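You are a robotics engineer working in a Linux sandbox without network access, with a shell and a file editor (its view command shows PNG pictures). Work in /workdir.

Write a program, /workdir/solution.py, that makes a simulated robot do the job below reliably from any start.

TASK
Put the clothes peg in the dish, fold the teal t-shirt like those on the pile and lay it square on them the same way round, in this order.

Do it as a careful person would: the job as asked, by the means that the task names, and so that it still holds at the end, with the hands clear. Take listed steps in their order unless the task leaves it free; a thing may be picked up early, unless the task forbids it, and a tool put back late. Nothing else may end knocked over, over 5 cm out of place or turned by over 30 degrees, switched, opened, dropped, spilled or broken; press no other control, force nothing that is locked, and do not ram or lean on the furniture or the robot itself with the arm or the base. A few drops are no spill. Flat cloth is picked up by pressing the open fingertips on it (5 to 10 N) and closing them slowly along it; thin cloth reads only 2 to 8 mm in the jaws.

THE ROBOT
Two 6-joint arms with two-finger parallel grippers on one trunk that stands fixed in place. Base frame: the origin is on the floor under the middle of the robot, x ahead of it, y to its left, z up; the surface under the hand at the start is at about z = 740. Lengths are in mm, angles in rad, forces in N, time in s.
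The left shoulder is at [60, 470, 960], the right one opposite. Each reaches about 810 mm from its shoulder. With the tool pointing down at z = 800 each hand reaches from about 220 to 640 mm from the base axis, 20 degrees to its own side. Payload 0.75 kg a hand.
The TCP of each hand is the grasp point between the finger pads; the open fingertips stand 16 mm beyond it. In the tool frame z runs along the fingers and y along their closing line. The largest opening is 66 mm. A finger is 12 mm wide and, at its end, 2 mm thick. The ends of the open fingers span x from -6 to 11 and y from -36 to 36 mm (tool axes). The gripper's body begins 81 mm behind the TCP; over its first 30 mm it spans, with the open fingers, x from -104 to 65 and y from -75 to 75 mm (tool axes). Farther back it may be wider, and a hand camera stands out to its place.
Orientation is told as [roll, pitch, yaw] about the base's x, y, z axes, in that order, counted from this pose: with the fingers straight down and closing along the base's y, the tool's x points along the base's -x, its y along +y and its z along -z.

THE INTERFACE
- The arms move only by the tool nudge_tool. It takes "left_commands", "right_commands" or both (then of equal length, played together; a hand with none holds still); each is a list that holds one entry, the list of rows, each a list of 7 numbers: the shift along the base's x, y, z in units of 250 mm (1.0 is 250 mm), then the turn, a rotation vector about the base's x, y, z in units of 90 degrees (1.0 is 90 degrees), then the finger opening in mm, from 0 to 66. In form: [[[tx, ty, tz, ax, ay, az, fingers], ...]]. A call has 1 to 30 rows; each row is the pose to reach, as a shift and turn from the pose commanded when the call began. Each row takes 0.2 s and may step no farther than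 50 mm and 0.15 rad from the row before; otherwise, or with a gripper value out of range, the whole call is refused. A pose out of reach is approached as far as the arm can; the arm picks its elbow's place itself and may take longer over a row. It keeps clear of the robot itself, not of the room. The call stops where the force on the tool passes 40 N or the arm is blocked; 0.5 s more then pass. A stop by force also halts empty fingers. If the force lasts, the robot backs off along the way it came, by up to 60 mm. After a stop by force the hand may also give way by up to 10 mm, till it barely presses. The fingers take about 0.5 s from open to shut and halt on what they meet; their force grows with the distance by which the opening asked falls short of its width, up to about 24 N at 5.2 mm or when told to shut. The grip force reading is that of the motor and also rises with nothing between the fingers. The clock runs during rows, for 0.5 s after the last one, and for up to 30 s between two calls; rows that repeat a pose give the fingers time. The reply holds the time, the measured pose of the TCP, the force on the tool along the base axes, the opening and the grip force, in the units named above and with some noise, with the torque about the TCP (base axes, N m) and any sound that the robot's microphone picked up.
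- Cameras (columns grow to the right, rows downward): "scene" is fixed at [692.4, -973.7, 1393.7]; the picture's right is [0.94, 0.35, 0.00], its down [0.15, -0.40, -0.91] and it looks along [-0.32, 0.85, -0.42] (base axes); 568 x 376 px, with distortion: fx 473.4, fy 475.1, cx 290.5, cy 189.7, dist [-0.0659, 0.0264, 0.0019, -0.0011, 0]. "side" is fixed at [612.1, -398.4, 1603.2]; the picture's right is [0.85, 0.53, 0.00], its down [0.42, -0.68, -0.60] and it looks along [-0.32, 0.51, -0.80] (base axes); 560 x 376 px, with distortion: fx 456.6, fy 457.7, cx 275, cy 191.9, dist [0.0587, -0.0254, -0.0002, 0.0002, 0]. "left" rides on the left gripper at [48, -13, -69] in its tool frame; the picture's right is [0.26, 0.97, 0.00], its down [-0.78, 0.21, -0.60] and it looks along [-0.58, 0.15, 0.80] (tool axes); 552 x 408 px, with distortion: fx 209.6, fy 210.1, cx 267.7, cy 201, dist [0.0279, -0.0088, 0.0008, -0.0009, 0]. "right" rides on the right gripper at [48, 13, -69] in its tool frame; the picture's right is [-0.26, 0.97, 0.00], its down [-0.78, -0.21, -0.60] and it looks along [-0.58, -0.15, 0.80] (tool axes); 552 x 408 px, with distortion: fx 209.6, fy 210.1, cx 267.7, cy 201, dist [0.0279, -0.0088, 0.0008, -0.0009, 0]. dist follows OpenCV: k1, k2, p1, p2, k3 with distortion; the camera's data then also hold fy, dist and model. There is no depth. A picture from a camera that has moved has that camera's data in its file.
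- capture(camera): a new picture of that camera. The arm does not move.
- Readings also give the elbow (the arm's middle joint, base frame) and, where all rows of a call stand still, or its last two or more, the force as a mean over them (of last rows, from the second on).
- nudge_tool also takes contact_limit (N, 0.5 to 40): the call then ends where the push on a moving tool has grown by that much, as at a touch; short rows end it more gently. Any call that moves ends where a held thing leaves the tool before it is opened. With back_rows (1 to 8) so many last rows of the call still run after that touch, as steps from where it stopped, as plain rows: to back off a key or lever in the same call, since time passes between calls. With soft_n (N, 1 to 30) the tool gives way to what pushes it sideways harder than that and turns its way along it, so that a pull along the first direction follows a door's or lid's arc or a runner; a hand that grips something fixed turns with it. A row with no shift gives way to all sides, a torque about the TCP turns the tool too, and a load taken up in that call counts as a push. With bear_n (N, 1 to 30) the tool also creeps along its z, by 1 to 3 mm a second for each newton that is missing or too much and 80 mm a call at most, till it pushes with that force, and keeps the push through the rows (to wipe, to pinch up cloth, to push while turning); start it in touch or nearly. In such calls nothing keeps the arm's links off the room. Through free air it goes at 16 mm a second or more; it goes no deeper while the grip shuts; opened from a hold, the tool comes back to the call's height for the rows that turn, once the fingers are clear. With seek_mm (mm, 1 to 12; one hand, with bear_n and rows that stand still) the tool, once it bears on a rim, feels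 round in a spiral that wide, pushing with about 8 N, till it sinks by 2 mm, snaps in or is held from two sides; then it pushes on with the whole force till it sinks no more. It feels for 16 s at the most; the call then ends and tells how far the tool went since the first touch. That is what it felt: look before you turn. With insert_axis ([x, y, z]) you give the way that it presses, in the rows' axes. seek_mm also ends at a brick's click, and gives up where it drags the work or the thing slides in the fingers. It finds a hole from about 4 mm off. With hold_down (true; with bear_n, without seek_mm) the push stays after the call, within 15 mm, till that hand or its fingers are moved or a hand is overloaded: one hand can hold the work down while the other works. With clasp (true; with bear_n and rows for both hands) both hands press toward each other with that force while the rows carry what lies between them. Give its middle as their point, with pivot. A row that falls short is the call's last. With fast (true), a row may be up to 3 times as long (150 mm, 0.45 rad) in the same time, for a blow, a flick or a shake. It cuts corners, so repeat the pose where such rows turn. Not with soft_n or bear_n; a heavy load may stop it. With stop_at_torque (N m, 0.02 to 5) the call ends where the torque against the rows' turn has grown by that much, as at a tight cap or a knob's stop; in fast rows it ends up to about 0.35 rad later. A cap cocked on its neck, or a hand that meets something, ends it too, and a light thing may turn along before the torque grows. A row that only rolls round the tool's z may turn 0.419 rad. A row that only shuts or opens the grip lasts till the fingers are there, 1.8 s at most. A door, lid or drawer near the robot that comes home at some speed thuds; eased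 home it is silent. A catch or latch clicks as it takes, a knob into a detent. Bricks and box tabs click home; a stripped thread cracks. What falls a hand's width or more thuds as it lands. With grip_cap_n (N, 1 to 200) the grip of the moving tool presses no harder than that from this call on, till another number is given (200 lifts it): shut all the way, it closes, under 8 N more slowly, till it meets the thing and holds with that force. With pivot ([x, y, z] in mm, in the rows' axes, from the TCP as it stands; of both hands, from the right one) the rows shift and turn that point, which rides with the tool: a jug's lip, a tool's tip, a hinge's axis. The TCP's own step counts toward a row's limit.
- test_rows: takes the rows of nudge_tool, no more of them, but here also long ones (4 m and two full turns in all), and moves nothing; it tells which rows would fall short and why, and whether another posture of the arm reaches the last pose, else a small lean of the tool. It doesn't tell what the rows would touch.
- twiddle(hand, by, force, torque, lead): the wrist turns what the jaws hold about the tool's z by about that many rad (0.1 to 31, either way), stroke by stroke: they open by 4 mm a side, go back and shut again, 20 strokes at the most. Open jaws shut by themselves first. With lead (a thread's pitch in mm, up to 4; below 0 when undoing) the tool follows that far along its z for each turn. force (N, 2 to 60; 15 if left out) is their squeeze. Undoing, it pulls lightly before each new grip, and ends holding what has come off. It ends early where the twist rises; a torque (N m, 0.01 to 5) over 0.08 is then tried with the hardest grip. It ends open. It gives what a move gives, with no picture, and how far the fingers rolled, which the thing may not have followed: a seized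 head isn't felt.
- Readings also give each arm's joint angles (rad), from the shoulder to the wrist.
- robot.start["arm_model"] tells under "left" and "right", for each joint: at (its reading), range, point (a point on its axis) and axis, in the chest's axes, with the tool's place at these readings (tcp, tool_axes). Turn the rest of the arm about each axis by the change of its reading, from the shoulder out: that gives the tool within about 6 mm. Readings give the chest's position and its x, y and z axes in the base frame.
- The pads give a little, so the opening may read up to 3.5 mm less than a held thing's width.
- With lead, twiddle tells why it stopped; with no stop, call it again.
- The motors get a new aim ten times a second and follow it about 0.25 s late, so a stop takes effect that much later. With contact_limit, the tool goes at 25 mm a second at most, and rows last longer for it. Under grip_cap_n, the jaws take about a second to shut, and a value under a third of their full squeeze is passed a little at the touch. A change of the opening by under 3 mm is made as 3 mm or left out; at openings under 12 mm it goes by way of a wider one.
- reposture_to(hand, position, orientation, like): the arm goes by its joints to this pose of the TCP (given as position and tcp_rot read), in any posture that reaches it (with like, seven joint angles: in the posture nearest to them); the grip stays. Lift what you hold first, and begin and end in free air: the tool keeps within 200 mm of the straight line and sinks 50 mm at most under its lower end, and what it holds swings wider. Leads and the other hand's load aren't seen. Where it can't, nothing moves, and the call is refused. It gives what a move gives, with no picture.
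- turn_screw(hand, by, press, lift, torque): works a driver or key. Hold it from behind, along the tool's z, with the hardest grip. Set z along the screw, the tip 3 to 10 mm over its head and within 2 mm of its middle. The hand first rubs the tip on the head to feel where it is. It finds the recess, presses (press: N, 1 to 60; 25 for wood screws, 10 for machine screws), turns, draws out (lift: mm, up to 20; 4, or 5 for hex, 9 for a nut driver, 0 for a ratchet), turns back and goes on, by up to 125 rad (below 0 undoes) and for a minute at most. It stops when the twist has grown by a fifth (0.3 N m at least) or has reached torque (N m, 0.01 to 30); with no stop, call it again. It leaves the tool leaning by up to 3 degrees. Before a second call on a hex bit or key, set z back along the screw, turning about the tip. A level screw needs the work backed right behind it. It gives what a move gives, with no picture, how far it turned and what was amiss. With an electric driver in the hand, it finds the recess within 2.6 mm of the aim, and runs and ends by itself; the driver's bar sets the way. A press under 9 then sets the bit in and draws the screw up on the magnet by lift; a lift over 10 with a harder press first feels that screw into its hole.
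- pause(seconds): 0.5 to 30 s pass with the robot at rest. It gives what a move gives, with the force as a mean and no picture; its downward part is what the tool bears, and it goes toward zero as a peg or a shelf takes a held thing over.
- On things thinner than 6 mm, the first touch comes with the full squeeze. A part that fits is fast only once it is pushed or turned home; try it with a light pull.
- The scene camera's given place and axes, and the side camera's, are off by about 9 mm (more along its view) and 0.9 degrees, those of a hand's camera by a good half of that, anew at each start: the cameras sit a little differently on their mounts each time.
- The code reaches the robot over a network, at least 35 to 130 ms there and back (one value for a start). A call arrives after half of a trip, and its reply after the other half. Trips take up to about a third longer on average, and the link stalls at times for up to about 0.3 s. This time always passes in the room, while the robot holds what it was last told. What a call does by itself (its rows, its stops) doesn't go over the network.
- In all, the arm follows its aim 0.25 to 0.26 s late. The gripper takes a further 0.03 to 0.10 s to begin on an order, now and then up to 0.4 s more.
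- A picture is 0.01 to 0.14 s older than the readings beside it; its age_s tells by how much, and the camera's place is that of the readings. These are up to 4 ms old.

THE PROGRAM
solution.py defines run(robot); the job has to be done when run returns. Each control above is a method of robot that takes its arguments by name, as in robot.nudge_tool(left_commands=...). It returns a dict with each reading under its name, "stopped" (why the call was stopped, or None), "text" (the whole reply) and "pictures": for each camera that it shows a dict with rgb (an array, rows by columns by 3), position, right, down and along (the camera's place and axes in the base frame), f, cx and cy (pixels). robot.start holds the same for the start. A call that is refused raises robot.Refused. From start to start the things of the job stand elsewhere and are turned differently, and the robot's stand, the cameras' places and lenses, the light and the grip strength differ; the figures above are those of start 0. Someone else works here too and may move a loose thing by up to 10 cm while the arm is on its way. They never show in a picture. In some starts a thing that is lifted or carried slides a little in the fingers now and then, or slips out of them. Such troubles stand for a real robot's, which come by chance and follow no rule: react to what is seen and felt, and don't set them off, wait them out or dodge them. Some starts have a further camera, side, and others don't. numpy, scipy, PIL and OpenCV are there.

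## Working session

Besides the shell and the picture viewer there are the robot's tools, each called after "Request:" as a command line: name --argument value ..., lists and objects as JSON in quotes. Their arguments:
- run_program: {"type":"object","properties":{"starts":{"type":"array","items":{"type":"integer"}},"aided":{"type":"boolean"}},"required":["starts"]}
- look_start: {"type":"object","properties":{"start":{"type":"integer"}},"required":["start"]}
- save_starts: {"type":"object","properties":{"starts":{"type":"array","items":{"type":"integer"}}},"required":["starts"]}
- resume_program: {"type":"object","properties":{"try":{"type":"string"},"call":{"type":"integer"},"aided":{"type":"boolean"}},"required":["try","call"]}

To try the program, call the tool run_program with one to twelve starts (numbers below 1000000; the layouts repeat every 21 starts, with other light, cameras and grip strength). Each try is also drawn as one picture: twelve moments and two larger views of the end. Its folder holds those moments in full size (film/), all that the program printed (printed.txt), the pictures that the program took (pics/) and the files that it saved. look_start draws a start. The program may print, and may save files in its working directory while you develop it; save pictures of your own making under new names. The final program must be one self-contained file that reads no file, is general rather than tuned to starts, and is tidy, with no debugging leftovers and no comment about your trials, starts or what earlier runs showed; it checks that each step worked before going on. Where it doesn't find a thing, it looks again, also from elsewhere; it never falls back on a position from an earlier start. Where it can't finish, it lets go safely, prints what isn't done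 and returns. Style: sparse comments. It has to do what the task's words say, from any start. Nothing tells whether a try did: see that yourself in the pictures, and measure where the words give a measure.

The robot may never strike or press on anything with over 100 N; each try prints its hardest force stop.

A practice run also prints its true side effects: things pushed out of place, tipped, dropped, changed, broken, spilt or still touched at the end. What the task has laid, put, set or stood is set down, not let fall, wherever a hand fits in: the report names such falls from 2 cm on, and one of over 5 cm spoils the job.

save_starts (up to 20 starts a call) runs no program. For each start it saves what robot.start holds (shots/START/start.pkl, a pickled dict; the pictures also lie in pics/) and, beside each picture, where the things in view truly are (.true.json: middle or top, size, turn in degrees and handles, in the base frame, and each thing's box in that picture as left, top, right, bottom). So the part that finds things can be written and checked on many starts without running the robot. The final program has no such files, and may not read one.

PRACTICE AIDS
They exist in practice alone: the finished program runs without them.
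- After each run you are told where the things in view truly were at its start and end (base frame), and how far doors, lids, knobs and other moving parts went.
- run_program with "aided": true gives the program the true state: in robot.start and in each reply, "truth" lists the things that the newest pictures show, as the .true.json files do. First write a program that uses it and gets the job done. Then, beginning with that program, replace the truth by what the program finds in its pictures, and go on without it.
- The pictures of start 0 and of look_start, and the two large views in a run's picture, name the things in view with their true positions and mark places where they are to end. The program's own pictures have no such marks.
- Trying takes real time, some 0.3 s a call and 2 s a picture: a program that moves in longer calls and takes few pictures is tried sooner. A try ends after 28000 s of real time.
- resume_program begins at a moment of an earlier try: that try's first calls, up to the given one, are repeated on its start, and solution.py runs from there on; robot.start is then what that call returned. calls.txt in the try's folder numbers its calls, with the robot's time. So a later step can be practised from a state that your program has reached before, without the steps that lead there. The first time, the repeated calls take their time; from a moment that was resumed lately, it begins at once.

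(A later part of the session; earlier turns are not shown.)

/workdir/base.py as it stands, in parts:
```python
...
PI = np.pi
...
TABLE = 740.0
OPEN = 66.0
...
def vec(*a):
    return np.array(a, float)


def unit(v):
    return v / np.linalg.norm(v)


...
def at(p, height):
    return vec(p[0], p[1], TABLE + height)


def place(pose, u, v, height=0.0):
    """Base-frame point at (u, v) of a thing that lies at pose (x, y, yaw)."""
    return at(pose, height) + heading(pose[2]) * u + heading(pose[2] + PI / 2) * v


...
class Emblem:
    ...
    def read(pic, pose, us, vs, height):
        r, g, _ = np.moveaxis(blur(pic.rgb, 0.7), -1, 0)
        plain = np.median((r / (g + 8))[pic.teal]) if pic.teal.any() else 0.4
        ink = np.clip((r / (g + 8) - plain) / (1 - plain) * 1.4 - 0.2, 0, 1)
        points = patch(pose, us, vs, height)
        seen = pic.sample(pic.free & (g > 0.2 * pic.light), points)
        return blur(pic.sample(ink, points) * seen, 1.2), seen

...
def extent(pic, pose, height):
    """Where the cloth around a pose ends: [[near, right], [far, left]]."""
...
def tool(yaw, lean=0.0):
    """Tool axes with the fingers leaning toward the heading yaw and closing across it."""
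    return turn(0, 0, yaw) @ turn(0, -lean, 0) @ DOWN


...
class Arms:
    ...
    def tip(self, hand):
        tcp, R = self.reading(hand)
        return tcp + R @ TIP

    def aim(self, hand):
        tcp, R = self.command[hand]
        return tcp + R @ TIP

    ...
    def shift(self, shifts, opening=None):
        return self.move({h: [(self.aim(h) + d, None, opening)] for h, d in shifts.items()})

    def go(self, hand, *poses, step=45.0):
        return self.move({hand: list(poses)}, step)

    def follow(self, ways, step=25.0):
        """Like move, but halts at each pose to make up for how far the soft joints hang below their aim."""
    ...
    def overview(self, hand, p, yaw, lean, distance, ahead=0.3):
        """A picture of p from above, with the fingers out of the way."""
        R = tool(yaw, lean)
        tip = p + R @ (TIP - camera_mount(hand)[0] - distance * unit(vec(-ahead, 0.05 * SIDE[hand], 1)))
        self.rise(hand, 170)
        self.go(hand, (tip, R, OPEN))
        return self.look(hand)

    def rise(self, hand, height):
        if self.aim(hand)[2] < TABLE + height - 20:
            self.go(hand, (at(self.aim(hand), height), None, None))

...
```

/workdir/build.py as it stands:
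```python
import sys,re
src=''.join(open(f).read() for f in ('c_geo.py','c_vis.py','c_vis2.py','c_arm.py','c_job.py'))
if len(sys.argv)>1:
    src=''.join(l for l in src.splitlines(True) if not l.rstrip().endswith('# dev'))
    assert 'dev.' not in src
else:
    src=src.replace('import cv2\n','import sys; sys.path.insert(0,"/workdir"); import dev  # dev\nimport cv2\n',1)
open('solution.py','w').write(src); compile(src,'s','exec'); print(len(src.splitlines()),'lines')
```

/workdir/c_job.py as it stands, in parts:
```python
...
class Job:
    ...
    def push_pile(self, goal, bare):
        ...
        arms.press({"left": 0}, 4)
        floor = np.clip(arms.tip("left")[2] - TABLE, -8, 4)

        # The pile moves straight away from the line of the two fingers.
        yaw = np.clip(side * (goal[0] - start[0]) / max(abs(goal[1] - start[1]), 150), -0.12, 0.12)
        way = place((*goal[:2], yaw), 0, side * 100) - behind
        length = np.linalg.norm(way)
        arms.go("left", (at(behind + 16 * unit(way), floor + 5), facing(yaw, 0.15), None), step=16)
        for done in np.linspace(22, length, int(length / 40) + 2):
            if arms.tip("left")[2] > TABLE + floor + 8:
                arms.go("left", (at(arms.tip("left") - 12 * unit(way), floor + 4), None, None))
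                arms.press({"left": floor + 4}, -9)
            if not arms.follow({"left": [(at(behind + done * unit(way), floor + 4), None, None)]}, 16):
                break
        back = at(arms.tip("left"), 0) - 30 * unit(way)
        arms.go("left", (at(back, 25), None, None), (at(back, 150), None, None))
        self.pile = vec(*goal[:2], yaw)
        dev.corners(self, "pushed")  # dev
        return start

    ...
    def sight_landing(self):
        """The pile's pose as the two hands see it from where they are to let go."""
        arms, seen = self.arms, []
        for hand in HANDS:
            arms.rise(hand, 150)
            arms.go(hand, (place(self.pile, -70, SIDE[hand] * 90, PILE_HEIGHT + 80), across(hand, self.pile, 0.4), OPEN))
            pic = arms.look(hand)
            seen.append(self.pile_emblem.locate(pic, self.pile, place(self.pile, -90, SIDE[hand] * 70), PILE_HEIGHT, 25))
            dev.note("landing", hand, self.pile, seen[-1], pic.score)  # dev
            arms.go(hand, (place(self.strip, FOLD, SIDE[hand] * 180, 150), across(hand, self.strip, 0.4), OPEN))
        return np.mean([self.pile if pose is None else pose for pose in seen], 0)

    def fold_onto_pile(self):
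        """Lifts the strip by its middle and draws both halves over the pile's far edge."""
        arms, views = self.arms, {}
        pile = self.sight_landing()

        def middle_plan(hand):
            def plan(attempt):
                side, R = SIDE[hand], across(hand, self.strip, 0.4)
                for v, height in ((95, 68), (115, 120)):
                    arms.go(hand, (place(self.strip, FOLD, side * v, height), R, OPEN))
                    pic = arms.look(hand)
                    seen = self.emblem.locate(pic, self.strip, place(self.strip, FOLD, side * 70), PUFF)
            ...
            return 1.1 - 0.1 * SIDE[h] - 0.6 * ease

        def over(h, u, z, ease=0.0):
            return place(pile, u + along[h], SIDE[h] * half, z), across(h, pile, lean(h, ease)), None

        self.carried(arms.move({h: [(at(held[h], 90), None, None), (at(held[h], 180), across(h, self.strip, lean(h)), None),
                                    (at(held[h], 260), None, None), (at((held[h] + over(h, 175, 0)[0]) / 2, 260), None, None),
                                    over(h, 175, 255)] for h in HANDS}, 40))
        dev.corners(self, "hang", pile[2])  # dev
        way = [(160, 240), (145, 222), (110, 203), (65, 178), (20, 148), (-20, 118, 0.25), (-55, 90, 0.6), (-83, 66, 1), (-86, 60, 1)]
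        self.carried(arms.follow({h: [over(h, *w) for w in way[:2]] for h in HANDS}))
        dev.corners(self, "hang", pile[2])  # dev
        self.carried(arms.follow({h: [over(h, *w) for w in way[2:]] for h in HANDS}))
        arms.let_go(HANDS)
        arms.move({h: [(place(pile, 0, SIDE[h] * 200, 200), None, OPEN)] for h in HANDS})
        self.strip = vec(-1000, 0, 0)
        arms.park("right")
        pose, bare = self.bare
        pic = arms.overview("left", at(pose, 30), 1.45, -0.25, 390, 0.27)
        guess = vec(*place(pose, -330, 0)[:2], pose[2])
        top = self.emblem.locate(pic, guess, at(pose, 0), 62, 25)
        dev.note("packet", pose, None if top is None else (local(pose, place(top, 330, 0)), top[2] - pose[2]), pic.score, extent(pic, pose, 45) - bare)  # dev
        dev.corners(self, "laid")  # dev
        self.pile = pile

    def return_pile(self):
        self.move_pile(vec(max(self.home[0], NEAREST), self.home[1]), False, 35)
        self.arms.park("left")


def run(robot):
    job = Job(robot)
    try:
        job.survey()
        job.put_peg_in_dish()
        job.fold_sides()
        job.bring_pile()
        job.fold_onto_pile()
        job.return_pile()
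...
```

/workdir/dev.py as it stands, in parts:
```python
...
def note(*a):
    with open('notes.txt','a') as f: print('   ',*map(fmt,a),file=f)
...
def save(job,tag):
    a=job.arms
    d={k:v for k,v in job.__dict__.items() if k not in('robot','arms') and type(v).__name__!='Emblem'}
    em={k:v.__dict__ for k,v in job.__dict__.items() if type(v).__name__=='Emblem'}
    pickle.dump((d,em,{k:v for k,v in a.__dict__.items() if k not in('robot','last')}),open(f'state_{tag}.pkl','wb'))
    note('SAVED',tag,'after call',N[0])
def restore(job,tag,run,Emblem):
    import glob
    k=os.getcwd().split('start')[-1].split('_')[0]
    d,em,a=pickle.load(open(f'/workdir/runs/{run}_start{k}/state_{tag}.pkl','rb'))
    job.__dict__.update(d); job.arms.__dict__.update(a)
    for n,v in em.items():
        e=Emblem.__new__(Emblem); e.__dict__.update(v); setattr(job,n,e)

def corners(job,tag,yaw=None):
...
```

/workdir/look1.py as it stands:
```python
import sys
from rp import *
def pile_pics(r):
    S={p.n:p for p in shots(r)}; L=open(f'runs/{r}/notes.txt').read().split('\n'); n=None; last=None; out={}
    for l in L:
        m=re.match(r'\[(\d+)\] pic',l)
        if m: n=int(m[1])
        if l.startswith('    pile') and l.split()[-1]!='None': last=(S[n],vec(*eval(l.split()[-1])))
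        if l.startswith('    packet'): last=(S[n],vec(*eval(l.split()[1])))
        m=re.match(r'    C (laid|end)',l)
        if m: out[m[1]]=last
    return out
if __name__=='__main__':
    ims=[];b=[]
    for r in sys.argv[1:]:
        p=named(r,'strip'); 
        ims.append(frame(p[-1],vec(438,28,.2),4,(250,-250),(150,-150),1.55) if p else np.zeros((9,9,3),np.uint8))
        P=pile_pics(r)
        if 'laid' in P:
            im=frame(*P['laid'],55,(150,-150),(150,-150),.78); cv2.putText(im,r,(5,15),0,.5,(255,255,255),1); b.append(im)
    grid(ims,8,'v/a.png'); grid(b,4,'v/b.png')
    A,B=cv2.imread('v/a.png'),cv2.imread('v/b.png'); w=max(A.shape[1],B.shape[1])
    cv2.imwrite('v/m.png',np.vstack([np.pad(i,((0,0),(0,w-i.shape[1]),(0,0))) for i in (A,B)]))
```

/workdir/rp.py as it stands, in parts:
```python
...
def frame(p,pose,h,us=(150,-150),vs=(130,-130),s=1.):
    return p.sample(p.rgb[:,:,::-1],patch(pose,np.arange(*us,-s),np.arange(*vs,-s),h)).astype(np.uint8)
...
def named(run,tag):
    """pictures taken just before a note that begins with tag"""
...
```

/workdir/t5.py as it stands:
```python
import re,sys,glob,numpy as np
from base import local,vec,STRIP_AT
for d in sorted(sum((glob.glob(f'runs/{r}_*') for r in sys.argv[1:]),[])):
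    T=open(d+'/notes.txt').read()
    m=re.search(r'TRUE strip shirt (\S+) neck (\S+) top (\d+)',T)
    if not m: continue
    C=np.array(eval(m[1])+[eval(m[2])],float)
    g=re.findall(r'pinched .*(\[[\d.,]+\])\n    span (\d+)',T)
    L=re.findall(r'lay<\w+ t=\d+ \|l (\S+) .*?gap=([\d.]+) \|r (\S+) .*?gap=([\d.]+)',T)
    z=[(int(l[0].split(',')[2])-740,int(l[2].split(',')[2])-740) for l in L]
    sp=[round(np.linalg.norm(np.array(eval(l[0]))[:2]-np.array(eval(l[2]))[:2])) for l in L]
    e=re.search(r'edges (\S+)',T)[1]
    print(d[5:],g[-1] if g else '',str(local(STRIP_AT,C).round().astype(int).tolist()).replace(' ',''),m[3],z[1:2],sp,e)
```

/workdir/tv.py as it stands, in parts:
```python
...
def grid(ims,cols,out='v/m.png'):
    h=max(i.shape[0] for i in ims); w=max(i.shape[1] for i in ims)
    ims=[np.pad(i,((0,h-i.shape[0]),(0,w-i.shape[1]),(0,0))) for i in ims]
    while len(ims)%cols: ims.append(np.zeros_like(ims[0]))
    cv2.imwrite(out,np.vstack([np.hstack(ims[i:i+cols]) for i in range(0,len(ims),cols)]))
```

```bash
cd /workdir && cat > sum.sh <<'E'
for r in "$@"; do echo == $r; grep -E "edges|packet|C (laid|hang)|  K laid|rror|stopped|NOT|OUT|^    pinched.*\[(left|right)|rouble" runs/$r/notes.txt | sed -E 's/ \[6[0-9.]*,6[0-9.]*\]//; s/^ +//; s/^(C laid.*) \[\[.*$/\1/; s/^(C hang) \[(\[[^]]*\],\[[^]]*\]),\[[^]]*\],\[[^]]*\],/\1 \2,/; s/^packet [^ ]*/packet/; s/\.[0-9]+(,|\])/\1/g; s/^pinched.* (\[[lr])/MISS \1/' | cut -c1-150; grep "^    pinched" runs/$r/notes.txt | awk '{printf "%s ",$NF}'; echo; done
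E
bash sum.sh $(cd runs; ls -d 020_*); rm -f v/m.png;  python3 look1.py $(cd runs; ls -d 020_*)
```

```text
== 020_start24
[4] press<pick_peg t=5 |r 238,-124,741 lag=1,-1,-11 F=0,2,3 gap=40.3 right hand OUT: row 3 (row 3: the arm would meet the robot's body; short by 5.0 m
[5] press<pick_peg t=6 |r 238,-124,740 lag=1,-0,-10 F=1,1,3 gap=40.3 right hand OUT: row 1 (row 1: the arm would meet the robot's body; short by 5.0 m
[6] press<pick_peg t=7 |r 238,-124,740 lag=1,-0,-10 F=0,0,2 gap=40.3 right hand OUT: row 1 (row 1: the arm would meet the robot's body; short by 5.0 m
[7] press<pick_peg t=8 |r 238,-124,740 lag=1,-0,-11 F=0,1,2 gap=40.3 right hand OUT: row 1 (row 1: the arm would meet the robot's body; short by 5.0 m
edges [[87,88,91,93,nan],[102,99,95,92,93]]
_pickle.PicklingError: Can't pickle <class '<run_path>.Skew'>: import of module '<run_path>' failed
[3.8,3.2] [3.8,3.2] [4.5,4.8] 
== 020_start28
[29] pinch<take_cloth t=48 |l 637,167,748 lag=0,0,0 F=-5,3,2 gap=11.9 |r 299,-27,743 lag=0,0,0 F=-1,-2,2 gap=11.2 stopped in row 7 (right hand): the h
edges [[102,99,93,90,91],[70,79,88,91,97]]
_pickle.PicklingError: Can't pickle <class '<run_path>.Skew'>: import of module '<run_path>' failed
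[3.5,3.1] [3.4,3.1] [7.9,4.3] 
== 020_start29
edges [[95,93,91,92,nan],[75,80,81,81,83]]
_pickle.PicklingError: Can't pickle <class '<run_path>.Skew'>: import of module '<run_path>' failed
[3.5,3.5] [3.5,3.5] [5.6,5.2] 
== 020_start30
[49] pinch<take_cloth t=86 |r 288,38,745 lag=0,0,0 F=-4,-7,2 gap=8.6 stopped in row 8 (right hand): the held thing left the tool; the commanded pose i
edges [[93,90,89,89,nan],[82,76,82,82,84]]
MISS [right] [5,3]
_pickle.PicklingError: Can't pickle <class '<run_path>.Skew'>: import of module '<run_path>' failed
[3.9,3.5] [3.5,3.1] [5.9,3.5] [5.9,7.4] 
== 020_start32
edges [[88,87,87,87,nan],[85,85,84,84,86]]
_pickle.PicklingError: Can't pickle <class '<run_path>.Skew'>: import of module '<run_path>' failed
[3.4,3.1] [3.4,3.4] [4.4,6.1] 
== 020_start34
edges [[89,86,87,87,88],[92,96,95,95,96]]
_pickle.PicklingError: Can't pickle <class '<run_path>.Skew'>: import of module '<run_path>' failed
[3.5,3.0] [3.5,3.0] [3.9,5.3] 
== 020_start36
MISS [right] [3,2]
edges [[86,84,81,87,nan],[98,91,83,78,76]]
_pickle.PicklingError: Can't pickle <class '<run_path>.Skew'>: import of module '<run_path>' failed
[3.6,2.2] [3.6,3.2] [3.6,3.2] [7.6,5.0] 
== 020_start65
edges [[nan,89,87,87,nan],[83,85,86,86,88]]
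_pickle.PicklingError: Can't pickle <class '<run_path>.Skew'>: import of module '<run_path>' failed
[3.6,3.1] [3.6,3.1] [4.6,6.2] Traceback (most recent call last):
  File "/workdir/look1.py", line 21, in <module>
    grid(ims,8,'v/a.png'); grid(b,4,'v/b.png')
                           ~~~~^^^^^^^^^^^^^^^
  File "/workdir/tv.py", line 9, in grid
    h=max(i.shape[0] for i in ims); w=max(i.shape[1] for i in ims)
ValueError: max() iterable argument is empty
```

View /workdir/v/m.png

```text
The path /workdir/v/m.png does not exist. Please provide a valid path.
```

```bash
cd /workdir && python3 - <<'E'
s=open('dev.py').read()
s=s.replace("""{k:v for k,v in a.__dict__.items() if k not in('robot','last')}),open""","""{k:({h:x.__dict__ for h,x in v.items()} if k=='skew' else v) for k,v in a.__dict__.items() if k not in('robot','last')}),open""")
s=s.replace("    job.__dict__.update(d); job.arms.__dict__.update(a)","    for h,x in a.pop('skew').items(): job.arms.skew[h].__dict__.update(x)\n    job.__dict__.update(d); job.arms.__dict__.update(a)")
open('dev.py','w').write(s)
E
cat > psh.sh <<'E'
for r in "$@"; do echo == $r; grep -E "push_pile|  edge |C pushed" runs/$r/notes.txt | grep -v "pic left" | sed -E 's/^\[[0-9]+\] ([a-z]+)[^|]*\|l/\1/; s/ gap=[0-9.]+//; s/ lag=/ /; s/ F=/ /; s/^follow //; s/.*C pushed.* (\[\[[^ ]*)$/=> \1/' | cut -c1-60 | tr '\n' ';'; echo; done
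E
bash psh.sh 020_start36 019_start36 020_start65; python3 t5.py 020 | sed 's/, /,/g' | cut -c1-110; grep "    look" runs/020_start36/notes.txt | cut -c10-60 | tr '\n' ';'
```

```text
== 020_start36
push 360,668,842 -3,3,-2 1,0,2;    edge [359,559,0.02] [353,565,-0.01] 87;push 351,679,760 -0,3,-4 1,-0,3;press 351,679,740 -0,2,-6 0,-1,4;push 349,661,746 3,5,-1 -3,-4,2;351,661,746 1,-1,-4 0,1,3;351,633,745 1,-9,-5 2,9,7;352,597,745 0,-9,-5 3,7,8;357,564,745 -3,-13,-6 2,10,11;357,527,745 -3,-12,-5 2,8,7;358,488,746 -3,-9,-6 2,8,11;358,450,746 -3,-7,-6 3,7,10;357,419,746 -1,-12,-6 -2,10,17;359,383,746 -2,-13,-6 -3,11,18;361,349,746 -4,-15,-6 -2,14,22;push 356,379,885 4,0,5 1,1,-4;=> [[368,214,1.00],[362,248,-1.00]];
== 019_start36
push 375,653,844 -4,4,-4 1,-0,2;    edge [374,546,0.02] [357,564,-0.04] 88;push 355,681,762 -1,1,-6 2,0,2;press 356,683,740 -2,-0,-8 -0,0,9;push 352,662,746 3,4,-1 -3,-2,2;354,662,746 1,-1,-3 2,3,3;356,633,745 1,-9,-3 2,6,4;358,598,745 0,-9,-4 4,7,0;362,564,745 -3,-10,-5 3,7,6;365,527,745 -4,-9,-5 4,6,6;366,493,745 -4,-11,-5 3,6,8;367,453,746 -3,-7,-6 2,6,10;366,422,746 -1,-11,-6 -2,6,8;369,385,746 -2,-10,-6 -3,8,12;372,349,746 -3,-9,-6 -2,3,5;push 368,376,884 3,3,6 -0,0,-4;=> [[366,231,-1.00],[371,248,-1.00]];push 373,126,839 -3,-7,1 -4,6,1;    edge [372,230,-0.01] None 82;push 373,121,758 -2,-3,-2 1,0,2;press 372,121,741 -1,-3,-5 1,0,7;push 366,132,741 4,2,5 5,-9,-1;365,140,741 5,0,8 5,-8,-2;363,176,747 6,1,7 5,-7,-3;362,213,746 6,-1,5 4,-6,-4;362,248,745 5,-0,5 4,-5,-3;361,283,747 5,1,3 5,-4,-5;362,319,744 3,2,4 3,-4,-5;360,353,746 4,3,2 4,-4,-4;360,389,745 3,3,1 5,-4,-4;360,425,745 2,4,1 4,-2,-4;359,460,745 2,5,1 5,-2,-4;push 356,431,882 4,-1,8 -0,-0,-4;=> [[353,561,2.0],[365,559,2.0]];
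== 020_start65
push 352,651,846 2,1,-6 1,-0,3;    edge [359,540,0.06] [351,549,0.06] 87;push 344,665,761 -0,1,-5 1,0,2;press 343,665,739 2,1,-6 -2,-2,11;push 341,647,747 4,3,-3 -3,-3,2;344,647,746 1,-3,-6 0,3,4;347,624,745 -0,-14,-6 2,10,12;350,587,744 -2,-10,-5 1,7,8;350,552,744 -2,-9,-5 2,6,4;350,516,744 -0,-7,-5 2,5,5;353,481,744 -1,-6,-5 2,3,4;353,446,745 0,-5,-5 4,4,1;352,413,745 2,-5,-6 -4,5,8;353,379,745 2,-6,-6 -5,6,9;358,358,744 -1,-18,-5 -10,17,21;push 350,390,885 7,-2,5 -0,-1,-3;=> [[368,246,4.0],[373,258,1.00]];
020_start24 ('[3.8,3.2]','364') [[-211,23],[-211,-38],[129,49],[131,-53],[212,8]] 764 [(173,175)] [363,362,359
020_start28 ('[3.4,3.1]','356') [[-213,34],[-197,-4],[143,46],[129,-62],[215,7]] 770 [(180,173)] [351,355,353]
020_start29 ('[3.5,3.5]','374') [[-206,22],[-209,-19],[131,52],[141,-65],[215,-13]] 766 [(168,173)] [369,377,3
020_start30 ('[3.5,3.1]','355') [[-215,41],[-200,-7],[135,66],[131,-64],[211,-3]] 771 [(172,174)] [346,352,349
020_start32 ('[3.4,3.4]','368') [[-210,10],[-209,-30],[127,55],[131,-73],[216,-4]] 763 [(167,170)] [366,366,36
020_start34 ('[3.5,3.0]','367') [[-214,29],[-210,-22],[122,49],[130,-61],[211,8]] 761 [(173,171)] [362,363,365
020_start36 ('[3.6,3.2]','364') [[-212,27],[-217,-43],[115,76],[132,-63],[213,2]] 764 [(169,173)] [364,367,361
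020_start65 ('[3.6,3.1]','364') [[-213,34],[-211,-8],[131,56],[134,-75],[212,-7]] 764 [(174,174)] [362,362,362
right [-0.09,-0.91] [-0.09,-0.11,-0.89] [-4.0,-4.3,;left [3.8,-4.5] [3.8,-0.80,-4.4] [-2.1,-0.97,-1.31];right [0.06,-2.4] [0.05,2.8,-3.1] [-4.0,-4.3,-0.12];left [1.30,-0.06] [3.5,-1.91,-4.3] [-2.1,-0.97,-1.3;left [0.85,-0.13] [3.9,2.2,-3.9] [-2.1,-0.97,-1.31];left [1.24,0.29] [3.5,2.2,-5.1] [-2.1,-0.97,-1.31];left [-0.96,-0.38] [4.1,-1.06,-2.5] [-2.1,-0.97,-1.;left [-0.38,-0.19] [4.4,0.65,-4.1] [-2.1,-0.97,-1.3;right [0.21,-0.04] [-0.26,3.1,-2.0] [-4.0,-4.3,-0.1;right [0.39,0.04] [-0.28,2.6,-1.88] [-4.0,-4.3,-0.1;left [-0.53,-0.18] [3.5,-2.4,-2.3] [-2.1,-0.97,-1.3;left None [2.3,2.2,-3.3] [-2.1,-0.97,-1.31];left [0.36,-0.03] [2.5,3.4,-5.5] [-2.1,-0.97,-1.31];left [-0.07,-0.23] [3.6,-1.16,-3.3] [-2.1,-0.97,-1.;left [-0.36,-1.05] [2.7,-0.48,-6.8] [-2.1,-0.97,-1.;right [1.20,0.01] [1.53,2.8,-1.86] [-4.0,-4.3,-0.12;left [0.92,1.35] [3.5,-1.29,-6.2] [-2.1,-0.97,-1.31;right [-0.05,0.39] [2.8,2.4,-2.1] [-4.0,-4.3,-0.12];
```

```bash
cd /workdir && python3 - <<'E'
def rep(a,b,n=1):
    global s
    assert s.count(a)>=1,a
    s=s.replace(a,b) if n==0 else s.replace(a,b,n)
s=open('c_job.py').read()
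a=s.index("        for done in np.linspace(22"); b=s.index("        back = at(arms.tip")
s=s[:a]+'''        for done in np.linspace(0, length, int(length / 40) + 2)[1:]:
            high = arms.tip("left")[2] - TABLE - floor - 4.5
            if high > 4:
                arms.go("left", (arms.tip("left") - 12 * unit(way), None, None))
                arms.shift({"left": (0, 0, -high - 3)})
            height = arms.aim("left")[2] - TABLE + 3 * (high < -2 or arms.last["left_ft_force"][2] > 6)
            if not arms.go("left", (at(behind + done * unit(way), height), None, None), step=16):
                break
'''+s[b:]
rep('''        return np.mean([self.pile if pose is None else pose for pose in seen], 0)''','''        self.pile, right = (self.pile if pose is None else pose for pose in seen)
        return (self.pile + right) / 2''')
rep('''        pile = self.sight_landing()''','''        pile = self.sight_landing()''')
rep('''        dev.corners(self, "laid")  # dev
        self.pile = pile
''','''        dev.corners(self, "laid")  # dev
        dev.save(self, "laid")  # dev
        for side in (1, -1):
            self.pat(side)
        pic = arms.overview("left", at(pose, 30), 1.45, -0.25, 390, 0.27)
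        dev.note("patted", pose, extent(pic, pose, 45) - bare)  # dev
        dev.corners(self, "patted")  # dev

    def pat(self, side):
        """Pushes in what overhangs the pile on one side, at the shoulder."""
        arms, R = self.arms, tool(self.pile[2] - side * PI / 2)
        arms.rise("left", 150)
        arms.go("left", *[(place(self.pile, 50, side * v, z), R, OPEN) for v, z in ((145, 150), (150, 40))])
        arms.follow({"left": [(place(self.pile, 50, side * v, 30), None, None) for v in (140, 99)]}, 15)
        arms.go("left", *[(place(self.pile, 50, side * v, z), None, None) for v, z in ((125, 35), (130, 150))])
''')
rep('''        dev.corners(self, "hang", pile[2])  # dev
        way''','''        way''')
open('c_job.py','w').write(s)
s=open('look1.py').read()
rep("if l.startswith('    packet')","if l.startswith(('    packet','    patted'))")
rep("(laid|end)","(laid|patted|end)")
a=s.index("if __name__")
s=s[:a]+'''if __name__=='__main__':
    rows=[[],[],[]]
    for r in sys.argv[1:]:
        p=named(r,'strip'); z=np.zeros((9,9,3),np.uint8)
        rows[0].append(frame(p[-1],vec(438,28,.2),4,(250,-250),(150,-150),1.55) if p else z)
        P=pile_pics(r)
        for i,k in ((1,'laid'),(2,'patted')):
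            im=frame(*P[k],55,(150,-150),(150,-150),1.55) if k in P else z.copy(); cv2.putText(im,r[9:],(5,15),0,.5,(255,255,255),1); rows[i].append(im)
    A=[]
    for q in rows: grid(q,8,'v/a.png'); A.append(cv2.imread('v/a.png'))
    w=max(i.shape[1] for i in A)
    cv2.imwrite('v/m.png',np.vstack([np.pad(i,((0,0),(0,w-i.shape[1]),(0,0))) for i in A]))
'''
open('look1.py','w').write(s)
s=open('sum.sh').read()
rep('C (laid|hang)|  K laid','C (laid|hang|patted)|  K (laid|patted)|  patted')
rep('s/^(C laid.*)','s/^(C (laid|patted).*)')
rep('|NOT|OUT|','|NOT|[^y]\\; short|')
open('sum.sh','w').write(s)
E
python3 build.py && cp solution.py base.py
```

```text
1142 lines
```

Request:
run_program --starts '[24,28,29,30,32,34,36,65]' --aided true

```text
start 24: the program ran to its end; ended at 248 s after 149 calls; force stops 0; side effects: none; picture: runs/021_start24/film.png
truly, at the start (base frame, mm): clothes peg middle [244.0, -123.0, 748.0], turned 8.0 degrees; class dish top [495.0, 510.0, 745.0], turned -90.0 degrees; teal t-shirt middle [418.0, 140.0, 742.0], its own corners (two of the hem, then the upper outer ends) [[187.0, 307.0, 742.0], [187.0, -26.0, 742.0], [533.0, -112.0, 743.0], [533.0, 392.0, 743.0]], the middle of its top edge [621.0, 140.0, 742.0], 100% lying open; dish middle [495.0, 510.0, 755.0], turned -90.0 degrees; folded teal t-shirt middle [309.0, 528.0, 771.0], turned -93.0 degrees; folded teal t-shirt middle [307.0, 528.0, 750.0], turned -96.0 degrees; napkin middle [390.0, -280.0, 755.0], its own corners [[386.0, -188.0, 741.0], [346.0, -274.0, 741.0], [385.0, -437.0, 741.0], [519.0, -251.0, 741.0]], 31% lying open; flavour card middle [205.0, -360.0, 773.0], turned -90.0 degrees
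truly, at the end (base frame, mm): clothes peg middle [502.0, 506.0, 753.0], turned -91.0 degrees; class dish top [498.0, 510.0, 745.0], turned -91.0 degrees; teal t-shirt middle [312.0, 538.0, 796.0], its own corners (two of the hem, then the upper outer ends) [[416.0, 587.0, 786.0], [411.0, 480.0, 789.0], [369.0, 542.0, 795.0], [373.0, 506.0, 805.0]], the middle of its top edge [414.0, 559.0, 783.0], 27% lying open; napkin middle [390.0, -280.0, 755.0], its own corners [[386.0, -188.0, 741.0], [346.0, -274.0, 741.0], [385.0, -437.0, 741.0], [519.0, -251.0, 741.0]], 31% lying open; flavour card middle [205.0, -360.0, 773.0], turned -90.0 degrees; iced petit four middle [227.0, -480.0, 764.0], turned -96.0 degrees; folded teal t-shirt middle [314.0, 537.0, 771.0], turned -88.0 degrees; iced petit four middle [227.0, -557.0, 763.0], turned -92.0 degrees; folded teal t-shirt middle [318.0, 530.0, 750.0], turned -90.0 degrees; sample plate middle [227.0, -595.0, 743.0], turned -90.0 degrees; dish middle [498.0, 510.0, 755.0], turned -91.0 degrees; iced petit four middle [227.0, -634.0, 763.0], turned -86.0 degrees; door lever middle [-11.0, 722.0, 1021.0], turned to -0.0 degrees (shut 0.0, open 40.0); leaflet middle [669.0, -560.0, 873.0], turned -90.0 degrees
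truly, parts that move: door lever turns from 0 (shut) to 40 (open) degrees: -0 at the start, -0 to -0 on the way, -0 at the end

start 28: the program ran to its end; ended at 203 s after 128 calls; force stops 0; side effects: none; picture: runs/021_start28/film.png
truly, at the start (base frame, mm): clothes peg middle [335.0, -157.0, 748.0], turned 113.0 degrees; class dish top [545.0, 460.0, 745.0], turned -90.0 degrees; teal t-shirt middle [468.0, 90.0, 742.0], its own corners (two of the hem, then the upper outer ends) [[237.0, 257.0, 742.0], [237.0, -76.0, 742.0], [583.0, -162.0, 743.0], [583.0, 342.0, 743.0]], the middle of its top edge [671.0, 90.0, 742.0], 100% lying open; folded teal t-shirt middle [365.0, 445.0, 771.0], turned -86.0 degrees; folded teal t-shirt middle [366.0, 450.0, 750.0], turned -89.0 degrees; dish middle [545.0, 460.0, 755.0], turned -90.0 degrees; napkin middle [440.0, -330.0, 755.0], its own corners [[436.0, -238.0, 741.0], [396.0, -324.0, 741.0], [435.0, -487.0, 741.0], [569.0, -301.0, 741.0]], 31% lying open
truly, at the end (base frame, mm): clothes peg middle [540.0, 455.0, 753.0], turned 90.0 degrees; class dish top [543.0, 460.0, 745.0], turned -89.0 degrees; teal t-shirt middle [366.0, 453.0, 797.0], its own corners (two of the hem, then the upper outer ends) [[465.0, 482.0, 787.0], [467.0, 428.0, 787.0], [416.0, 444.0, 787.0], [419.0, 406.0, 808.0]], the middle of its top edge [473.0, 464.0, 784.0], 25% lying open; flavour card middle [255.0, -410.0, 773.0], turned -90.0 degrees; napkin middle [440.0, -330.0, 755.0], its own corners [[436.0, -238.0, 741.0], [396.0, -324.0, 741.0], [435.0, -487.0, 741.0], [569.0, -301.0, 741.0]], 31% lying open; iced petit four middle [277.0, -530.0, 764.0], turned -96.0 degrees; folded teal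 t-shirt middle [365.0, 450.0, 771.0], turned -89.0 degrees; folded teal t-shirt middle [367.0, 443.0, 750.0], turned -91.0 degrees; iced petit four middle [277.0, -607.0, 763.0], turned -92.0 degrees; dish middle [543.0, 460.0, 755.0], turned -89.0 degrees; sample plate middle [277.0, -645.0, 743.0], turned -90.0 degrees; door lever middle [39.0, 672.0, 1021.0], turned to -0.0 degrees (shut 0.0, open 40.0); iced petit four middle [277.0, -684.0, 763.0], turned -86.0 degrees
truly, parts that move: door lever turns from 0 (shut) to 40 (open) degrees: -0 at the start, -0 to -0 on the way, -0 at the end

start 29: the program ran to its end; ended at 235 s after 147 calls; force stops 0; side effects: none; picture: runs/021_start29/film.png
truly, at the start (base frame, mm): clothes peg middle [282.0, -152.0, 748.0], turned 2.0 degrees; class dish top [545.0, 460.0, 745.0], turned -90.0 degrees; teal t-shirt middle [468.0, 90.0, 742.0], its own corners (two of the hem, then the upper outer ends) [[237.0, 256.0, 742.0], [237.0, -77.0, 742.0], [583.0, -163.0, 743.0], [583.0, 342.0, 743.0]], the middle of its top edge [671.0, 90.0, 742.0], 100% lying open; folded teal t-shirt middle [357.0, 453.0, 771.0], turned -93.0 degrees; folded teal t-shirt middle [355.0, 453.0, 750.0], turned -96.0 degrees; dish middle [545.0, 460.0, 755.0], turned -90.0 degrees
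truly, at the end (base frame, mm): clothes peg middle [545.0, 457.0, 753.0], turned -90.0 degrees; class dish top [547.0, 460.0, 745.0], turned -90.0 degrees; teal t-shirt middle [360.0, 457.0, 795.0], its own corners (two of the hem, then the upper outer ends) [[449.0, 496.0, 789.0], [459.0, 403.0, 795.0], [422.0, 465.0, 787.0], [416.0, 421.0, 807.0]], the middle of its top edge [466.0, 463.0, 783.0], 28% lying open; flavour card middle [255.0, -410.0, 773.0], turned -90.0 degrees; napkin middle [440.0, -330.0, 755.0], its own corners [[436.0, -238.0, 741.0], [396.0, -324.0, 741.0], [434.0, -487.0, 741.0], [569.0, -301.0, 741.0]], 31% lying open; iced petit four middle [277.0, -530.0, 764.0], turned -96.0 degrees; folded teal t-shirt middle [364.0, 451.0, 771.0], turned -93.0 degrees; folded teal t-shirt middle [362.0, 444.0, 750.0], turned -93.0 degrees; iced petit four middle [277.0, -607.0, 763.0], turned -92.0 degrees; dish middle [547.0, 460.0, 755.0], turned -90.0 degrees; sample plate middle [277.0, -645.0, 743.0], turned -90.0 degrees; door lever middle [39.0, 672.0, 1021.0], turned to -0.0 degrees (shut 0.0, open 40.0); iced petit four middle [277.0, -684.0, 763.0], turned -86.0 degrees
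truly, parts that move: door lever turns from 0 (shut) to 40 (open) degrees: -0 at the start, -0 to -0 on the way, -0 at the end

start 30: the program ran to its end; ended at 229 s after 138 calls; force stops 0; side effects: none; picture: runs/021_start30/film.png
truly, at the start (base frame, mm): clothes peg middle [328.0, -193.0, 748.0], turned 7.0 degrees; class dish top [545.0, 460.0, 745.0], turned -90.0 degrees; teal t-shirt middle [468.0, 90.0, 742.0], its own corners (two of the hem, then the upper outer ends) [[237.0, 256.0, 742.0], [237.0, -77.0, 742.0], [583.0, -163.0, 743.0], [583.0, 342.0, 743.0]], the middle of its top edge [671.0, 90.0, 742.0], 100% lying open; folded teal t-shirt middle [350.0, 447.0, 771.0], turned -88.0 degrees; folded teal t-shirt middle [348.0, 450.0, 750.0], turned -91.0 degrees; dish middle [545.0, 460.0, 755.0], turned -90.0 degrees; napkin middle [440.0, -330.0, 755.0], its own corners [[436.0, -238.0, 741.0], [396.0, -324.0, 741.0], [434.0, -487.0, 741.0], [569.0, -301.0, 741.0]], 31% lying open; flavour card middle [255.0, -410.0, 773.0], turned -90.0 degrees
truly, at the end (base frame, mm): clothes peg middle [538.0, 450.0, 753.0], turned -89.0 degrees; class dish top [543.0, 460.0, 745.0], turned -89.0 degrees; teal t-shirt middle [338.0, 450.0, 798.0], its own corners (two of the hem, then the upper outer ends) [[439.0, 460.0, 789.0], [433.0, 414.0, 786.0], [390.0, 448.0, 798.0], [398.0, 414.0, 814.0]], the middle of its top edge [450.0, 466.0, 801.0], 25% lying open; flavour card middle [255.0, -410.0, 773.0], turned -90.0 degrees; napkin middle [440.0, -330.0, 755.0], its own corners [[436.0, -238.0, 741.0], [396.0, -324.0, 741.0], [434.0, -487.0, 741.0], [569.0, -301.0, 741.0]], 31% lying open; iced petit four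 middle [277.0, -530.0, 764.0], turned -96.0 degrees; folded teal t-shirt middle [344.0, 453.0, 771.0], turned -89.0 degrees; folded teal t-shirt middle [348.0, 448.0, 750.0], turned -89.0 degrees; iced petit four middle [277.0, -607.0, 763.0], turned -92.0 degrees; dish middle [543.0, 460.0, 755.0], turned -89.0 degrees; door lever middle [39.0, 672.0, 1021.0], turned to -0.0 degrees (shut 0.0, open 40.0); sample plate middle [277.0, -645.0, 743.0], turned -90.0 degrees; iced petit four middle [277.0, -684.0, 763.0], turned -86.0 degrees
truly, parts that move: door lever turns from 0 (shut) to 40 (open) degrees: -0 at the start, -0 to -0 on the way, -0 at the end

start 32: the program ran to its end; ended at 225 s after 142 calls; force stops 0; side effects: none; picture: runs/021_start32/film.png
truly, at the start (base frame, mm): clothes peg middle [276.0, -212.0, 748.0], turned -70.0 degrees; class dish top [545.0, 460.0, 745.0], turned -90.0 degrees; teal t-shirt middle [468.0, 90.0, 742.0], its own corners (two of the hem, then the upper outer ends) [[237.0, 256.0, 742.0], [237.0, -77.0, 742.0], [583.0, -163.0, 743.0], [583.0, 342.0, 743.0]], the middle of its top edge [671.0, 90.0, 742.0], 100% lying open; folded teal t-shirt middle [367.0, 454.0, 771.0], turned -88.0 degrees; folded teal t-shirt middle [365.0, 458.0, 750.0], turned -91.0 degrees; dish middle [545.0, 460.0, 755.0], turned -90.0 degrees; napkin middle [440.0, -330.0, 755.0], its own corners [[436.0, -238.0, 741.0], [396.0, -324.0, 741.0], [434.0, -487.0, 741.0], [569.0, -301.0, 741.0]], 31% lying open
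truly, at the end (base frame, mm): clothes peg middle [545.0, 456.0, 753.0], turned -89.0 degrees; class dish top [545.0, 460.0, 745.0], turned -90.0 degrees; teal t-shirt middle [362.0, 455.0, 795.0], its own corners (two of the hem, then the upper outer ends) [[470.0, 515.0, 794.0], [457.0, 396.0, 787.0], [405.0, 459.0, 786.0], [422.0, 421.0, 797.0]], the middle of its top edge [474.0, 462.0, 783.0], 28% lying open; flavour card middle [255.0, -410.0, 773.0], turned -90.0 degrees; napkin middle [440.0, -330.0, 755.0], its own corners [[436.0, -238.0, 741.0], [396.0, -324.0, 741.0], [434.0, -487.0, 741.0], [569.0, -301.0, 741.0]], 31% lying open; iced petit four middle [277.0, -530.0, 764.0], turned -96.0 degrees; folded teal t-shirt middle [367.0, 452.0, 771.0], turned -91.0 degrees; folded teal t-shirt middle [368.0, 445.0, 750.0], turned -91.0 degrees; iced petit four middle [277.0, -607.0, 763.0], turned -92.0 degrees; dish middle [545.0, 460.0, 755.0], turned -90.0 degrees; sample plate middle [277.0, -645.0, 743.0], turned -90.0 degrees; door lever middle [39.0, 672.0, 1021.0], turned to -0.0 degrees (shut 0.0, open 40.0); iced petit four middle [277.0, -684.0, 763.0], turned -86.0 degrees
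truly, parts that move: door lever turns from 0 (shut) to 40 (open) degrees: -0 at the start, -0 to -0 on the way, -0 at the end

start 34: the program ran to its end; ended at 237 s after 139 calls; force stops 0; side effects: none; picture: runs/021_start34/film.png
truly, at the start (base frame, mm): clothes peg middle [287.0, -173.0, 748.0], turned -17.0 degrees; class dish top [495.0, 460.0, 745.0], turned -90.0 degrees; teal t-shirt middle [418.0, 90.0, 742.0], its own corners (two of the hem, then the upper outer ends) [[187.0, 257.0, 742.0], [187.0, -76.0, 742.0], [533.0, -162.0, 743.0], [533.0, 342.0, 743.0]], the middle of its top edge [621.0, 90.0, 742.0], 100% lying open; folded teal t-shirt middle [310.0, 419.0, 771.0], turned -93.0 degrees; folded teal t-shirt middle [308.0, 419.0, 750.0], turned -96.0 degrees; dish middle [495.0, 460.0, 755.0], turned -90.0 degrees; napkin middle [390.0, -330.0, 755.0], its own corners [[386.0, -238.0, 741.0], [346.0, -324.0, 741.0], [385.0, -487.0, 741.0], [519.0, -301.0, 741.0]], 31% lying open
truly, at the end (base frame, mm): clothes peg middle [502.0, 451.0, 753.0], turned -90.0 degrees; class dish top [498.0, 460.0, 745.0], turned -90.0 degrees; teal t-shirt middle [311.0, 423.0, 795.0], its own corners (two of the hem, then the upper outer ends) [[397.0, 462.0, 788.0], [395.0, 368.0, 786.0], [386.0, 401.0, 787.0], [365.0, 388.0, 812.0]], the middle of its top edge [426.0, 440.0, 783.0], 29% lying open; napkin middle [390.0, -330.0, 755.0], its own corners [[386.0, -238.0, 741.0], [346.0, -324.0, 741.0], [385.0, -487.0, 741.0], [519.0, -301.0, 741.0]], 31% lying open; flavour card middle [205.0, -410.0, 773.0], turned -90.0 degrees; iced petit four middle [227.0, -530.0, 764.0], turned -96.0 degrees; folded teal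 t-shirt middle [317.0, 426.0, 771.0], turned -89.0 degrees; folded teal t-shirt middle [318.0, 420.0, 750.0], turned -90.0 degrees; iced petit four middle [227.0, -607.0, 763.0], turned -92.0 degrees; dish middle [498.0, 460.0, 755.0], turned -90.0 degrees; sample plate middle [227.0, -645.0, 743.0], turned -90.0 degrees; door lever middle [-11.0, 672.0, 1021.0], turned to -0.0 degrees (shut 0.0, open 40.0); iced petit four middle [227.0, -684.0, 763.0], turned -86.0 degrees
truly, parts that move: door lever turns from 0 (shut) to 40 (open) degrees: -0 at the start, -0 to -0 on the way, -0 at the end

start 36: the program ran to its end; ended at 254 s after 148 calls; force stops 0; side effects: none; picture: runs/021_start36/film.png
truly, at the start (base frame, mm): clothes peg middle [277.0, -178.0, 748.0], turned 3.0 degrees; class dish top [545.0, 560.0, 745.0], turned -90.0 degrees; teal t-shirt middle [468.0, 190.0, 742.0], its own corners (two of the hem, then the upper outer ends) [[237.0, 356.0, 742.0], [237.0, 23.0, 742.0], [583.0, -63.0, 743.0], [583.0, 442.0, 743.0]], the middle of its top edge [671.0, 190.0, 742.0], 100% lying open; folded teal t-shirt middle [354.0, 557.0, 771.0], turned -89.0 degrees; folded teal t-shirt middle [353.0, 560.0, 750.0], turned -92.0 degrees; napkin middle [440.0, -230.0, 755.0], its own corners [[436.0, -138.0, 741.0], [396.0, -224.0, 741.0], [434.0, -387.0, 741.0], [569.0, -201.0, 741.0]], 31% lying open; dish middle [545.0, 560.0, 755.0], turned -90.0 degrees; flavour card middle [255.0, -310.0, 773.0], turned -90.0 degrees
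truly, at the end (base frame, mm): clothes peg middle [545.0, 553.0, 753.0], turned -90.0 degrees; class dish top [548.0, 560.0, 745.0], turned -90.0 degrees; teal t-shirt middle [333.0, 561.0, 796.0], its own corners (two of the hem, then the upper outer ends) [[442.0, 638.0, 796.0], [437.0, 518.0, 789.0], [360.0, 603.0, 791.0], [405.0, 577.0, 798.0]], the middle of its top edge [439.0, 575.0, 788.0], 27% lying open; flavour card middle [255.0, -310.0, 773.0], turned -90.0 degrees; iced petit four middle [277.0, -430.0, 764.0], turned -96.0 degrees; napkin middle [440.0, -230.0, 755.0], its own corners [[436.0, -138.0, 741.0], [396.0, -224.0, 741.0], [434.0, -387.0, 741.0], [569.0, -201.0, 741.0]], 31% lying open; iced petit four middle [277.0, -507.0, 763.0], turned -92.0 degrees; folded teal t-shirt middle [342.0, 563.0, 771.0], turned -86.0 degrees; sample plate middle [277.0, -545.0, 743.0], turned -90.0 degrees; folded teal t-shirt middle [349.0, 558.0, 750.0], turned -88.0 degrees; iced petit four middle [277.0, -584.0, 763.0], turned -86.0 degrees; dish middle [548.0, 560.0, 755.0], turned -90.0 degrees; door lever middle [39.0, 772.0, 1021.0], turned to -0.0 degrees (shut 0.0, open 40.0); iced petit four middle [277.0, -661.0, 763.0], turned -87.0 degrees
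truly, parts that move: door lever turns from 0 (shut) to 40 (open) degrees: -0 at the start, -0 to -0 on the way, -0 at the end

start 65: the program ran to its end; ended at 261 s after 155 calls; force stops 1, the hardest at 52 N; side effects: none; picture: runs/021_start65/film.png
truly, at the start (base frame, mm): clothes peg middle [289.0, -187.0, 748.0], turned 62.0 degrees; class dish top [545.0, 560.0, 745.0], turned -90.0 degrees; teal t-shirt middle [468.0, 190.0, 742.0], its own corners (two of the hem, then the upper outer ends) [[237.0, 356.0, 742.0], [237.0, 23.0, 742.0], [583.0, -63.0, 743.0], [583.0, 442.0, 743.0]], the middle of its top edge [671.0, 190.0, 742.0], 100% lying open; folded teal t-shirt middle [354.0, 548.0, 771.0], turned -87.0 degrees; napkin middle [440.0, -230.0, 755.0], its own corners [[436.0, -138.0, 741.0], [396.0, -224.0, 741.0], [434.0, -387.0, 741.0], [569.0, -201.0, 741.0]], 31% lying open; folded teal t-shirt middle [354.0, 553.0, 750.0], turned -90.0 degrees; flavour card middle [255.0, -310.0, 773.0], turned -90.0 degrees; dish middle [545.0, 560.0, 755.0], turned -90.0 degrees
truly, at the end (base frame, mm): clothes peg middle [547.0, 551.0, 753.0], turned 90.0 degrees; class dish top [547.0, 560.0, 745.0], turned -90.0 degrees; teal t-shirt middle [346.0, 539.0, 795.0], its own corners (two of the hem, then the upper outer ends) [[448.0, 605.0, 789.0], [457.0, 524.0, 787.0], [382.0, 554.0, 786.0], [393.0, 489.0, 804.0]], the middle of its top edge [451.0, 549.0, 792.0], 26% lying open; flavour card middle [255.0, -310.0, 773.0], turned -90.0 degrees; iced petit four middle [277.0, -430.0, 764.0], turned -96.0 degrees; napkin middle [440.0, -230.0, 755.0], its own corners [[436.0, -138.0, 741.0], [396.0, -224.0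, 741.0], [434.0, -387.0, 741.0], [569.0, -201.0, 741.0]], 31% lying open; iced petit four middle [277.0, -507.0, 763.0], turned -92.0 degrees; folded teal t-shirt middle [342.0, 544.0, 771.0], turned -84.0 degrees; sample plate middle [277.0, -545.0, 743.0], turned -90.0 degrees; folded teal t-shirt middle [348.0, 542.0, 750.0], turned -86.0 degrees; iced petit four middle [277.0, -584.0, 763.0], turned -86.0 degrees; dish middle [547.0, 560.0, 755.0], turned -90.0 degrees; door lever middle [39.0, 772.0, 1021.0], turned to -0.0 degrees (shut 0.0, open 40.0); iced petit four middle [277.0, -661.0, 763.0], turned -87.0 degrees
truly, parts that move: door lever turns from 0 (shut) to 40 (open) degrees: -0 at the start, -0 to -0 on the way, -0 at the end
```

```bash
cd /workdir && bash sum.sh $(cd runs; ls -d 021_*); rm -f v/m.png;  python3 look1.py $(cd runs; ls -d 021_*)
```

```text
== 021_start24
edges [[87,87,87,88,nan],[87,91,89,87,87]]
C hang [-9,24,26],[-2,-41,36],[18,9,42]] 990 [6,4] 
packet [[10,-1],0] 0.90 [[-2,-12],[10,12]]
C laid [[104,42,46],[94,-66,49],[55,-0,55],[57,-37,65],[101,14,44]] 819
K laid [[-97,-89],[99,-87],[93,104],[-93,81]] [-2,-0] 0.27
patted [316,225,0] [[-8,8],[6,32]]
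C patted [[104,44,46],[96,-64,49],[56,0,55],[59,-35,65],[101,16,43]] 818
K patted [[-96,-91],[100,-84],[94,105],[-94,81]] [-2,-0] 0.27
[3.8,3.2] [3.8,3.8] [7.0,6.1] 
== 021_start28
[38] pinch<take_cloth t=63 |r 277,61,744 lag=0,0,0 F=1,4,2 gap=12.4 stopped in row 8 (right hand): the held thing left the tool; the commanded pose is
edges [[99,96,91,86,90],[77,81,84,84,87]]
C hang [-4,30,29],[-11,-5,23],[15,23,37]] 991 [4,5] 
packet [[14,3],0] 0.87 [[4,4],[14,12]]
C laid [[101,29,47],[102,-24,48],[51,-8,47],[54,-46,69],[109,11,45]] 818
K laid [[-89,-76],[107,-78],[102,99],[-88,82]] [0,1] 0.25
patted [363,224,-0] [[-2,18],[12,28]]
C patted [[102,28,47],[102,-26,48],[51,-7,47],[53,-47,69],[108,10,45]] 818
K patted [[-90,-75],[107,-80],[102,98],[-87,84]] [1,0] 0.25
[3.8,3.6] [3.7,3.0] [4.6,5.6] 
== 021_start29
edges [[84,87,88,92,nan],[86,85,85,84,85]]
C hang [-0,43,34],[-3,-29,19],[18,13,22]] 982 [4,3] 
packet [[7,4],0] 0.89 [[-4,-2],[12,24]]
C laid [[82,49,50],[97,-45,55],[57,15,47],[53,-28,67],[100,17,43]] 814
K laid [[-97,-83],[99,-91],[92,111],[-106,86]] [-5,4] 0.28
patted [346,244,-0] [[-6,0],[10,20]]
C patted [[83,47,49],[98,-45,55],[58,15,47],[54,-29,67],[101,16,43]] 814
K patted [[-93,-87],[100,-90],[97,98],[-106,86]] [-4,4] 0.28
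[3.5,3.5] [3.5,3.5] [4.9,4.2] 
== 021_start30
edges [[90,88,88,90,nan],[84,80,80,78,76]]
C hang [-15,-2,24],[-15,-27,25],[32,10,33]] 979 [5,4] 
packet [[6,-3],0] 0.90 [[-6,2],[8,8]]
C laid [[94,1,49],[87,-44,46],[45,-9,58],[52,-43,74],[106,6,61]] 824
K laid [[-93,-90],[107,-67],[82,101],[-97,69]] [-6,-5] 0.25
patted [343,239,-0] [[-8,4],[8,16]]
C patted [[94,1,49],[87,-44,46],[45,-8,58],[52,-43,74],[106,7,60]] 824
K patted [[-94,-89],[108,-67],[89,93],[-98,70]] [-6,-4] 0.25
[3.9,3.5] [3.9,3.1] [6.2,4.7] 
== 021_start32
edges [[92,88,88,87,nan],[85,86,88,88,90]]
C hang [5,55,18],[1,-49,26],[22,-6,23]] 979 [7,4] 
packet [[7,6],0] 0.90 [[-2,-8],[10,16]]
C laid [[101,64,54],[91,-56,47],[38,6,46],[55,-32,58],[107,11,43]] 818
K laid [[-95,-84],[103,-77],[95,103],[-100,87]] [-6,0] 0.29
patted [359,242,-0] [[-4,-4],[10,16]]
C patted [[102,62,55],[91,-56,47],[38,5,46],[56,-33,58],[107,9,43]] 819
K patted [[-96,-85],[102,-78],[100,95],[-99,86]] [-5,-0] 0.28
[4.1,3.1] [4.1,3.4] [8.2,4.8] 
== 021_start34
edges [[85,84,86,87,nan],[96,98,97,97,99]]
C hang [-7,32,48],[-16,-43,45],[25,6,37]] 996 [5,6] 
packet [[12,0],0] 0.90 [[-6,-12],[12,10]]
C laid [[81,33,48],[76,-61,46],[68,-28,48],[46,-41,72],[109,9,43]] 820
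K laid [[-95,-98],[101,-95],[104,91],[-101,86]] [-6,-4] 0.29
patted [324,241,0] [[-10,-2],[10,26]]
C patted [[80,35,48],[76,-61,46],[68,-27,47],[46,-40,72],[109,11,43]] 820
K patted [[-97,-99],[101,-92],[103,91],[-101,87]] [-6,-4] 0.29
[4.1,3.5] [4.1,3.0] [5.1,6.7] 
== 021_start36
edges [[86,85,84,86,nan],[107,96,91,91,92]]
C hang [-2,41,2],[9,-44,38],[29,-27,39]] 983 [4,4] 
packet [[6,-9],0] 0.84 [[-4,-14],[6,12]]
C laid [[105,64,56],[93,-55,50],[21,35,51],[64,6,58],[98,2,50]] 822
K laid [[-99,-87],[93,-95],[101,86],[-99,68]] [-8,-5] 0.27
patted [352,238,0] [[-8,-2],[4,22]]
C patted [[105,65,56],[92,-54,49],[21,35,51],[64,6,58],[98,2,48]] 822
K patted [[-99,-88],[94,-91],[100,87],[-100,69]] [-8,-3] 0.27
[3.6,3.2] [3.6,3.2] [4.7,5.0] 
== 021_start65
edges [[nan,92,89,89,nan],[78,81,82,82,84]]
[79] push_pile<move_pile t=132 |l 346,377,743 lag=0,0,0 F=3,-1,3 gap=66.0 stopped in row 4 (left hand): the force on the tool passed its limit at 52 N
C hang [-5,41,4],[2,-20,6],[23,-4,26]] 969 [7,7] 
packet [[12,-14],0] 0.84 [[4,-12],[14,-2]]
C laid [[112,47,49],[111,-34,47],[41,3,46],[45,-63,64],[109,-7,52]] 814
K laid [[-95,-93],[103,-97],[104,88],[-92,76]] [2,-7] 0.26
patted [362,241,0] [[4,-12],[12,-6]]
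C patted [[112,47,49],[111,-35,47],[41,3,46],[45,-62,64],[109,-8,52]] 814
K patted [[-96,-92],[103,-95],[104,87],[-91,77]] [2,-7] 0.25
[3.6,3.1] [3.6,3.1] [7.4,7.2] grep: warning: stray \ before ;
grep: warning: stray \ before ;
grep: warning: stray \ before ;
grep: warning: stray \ before ;
grep: warning: stray \ before ;
grep: warning: stray \ before ;
grep: warning: stray \ before ;
grep: warning: stray \ before ;
```

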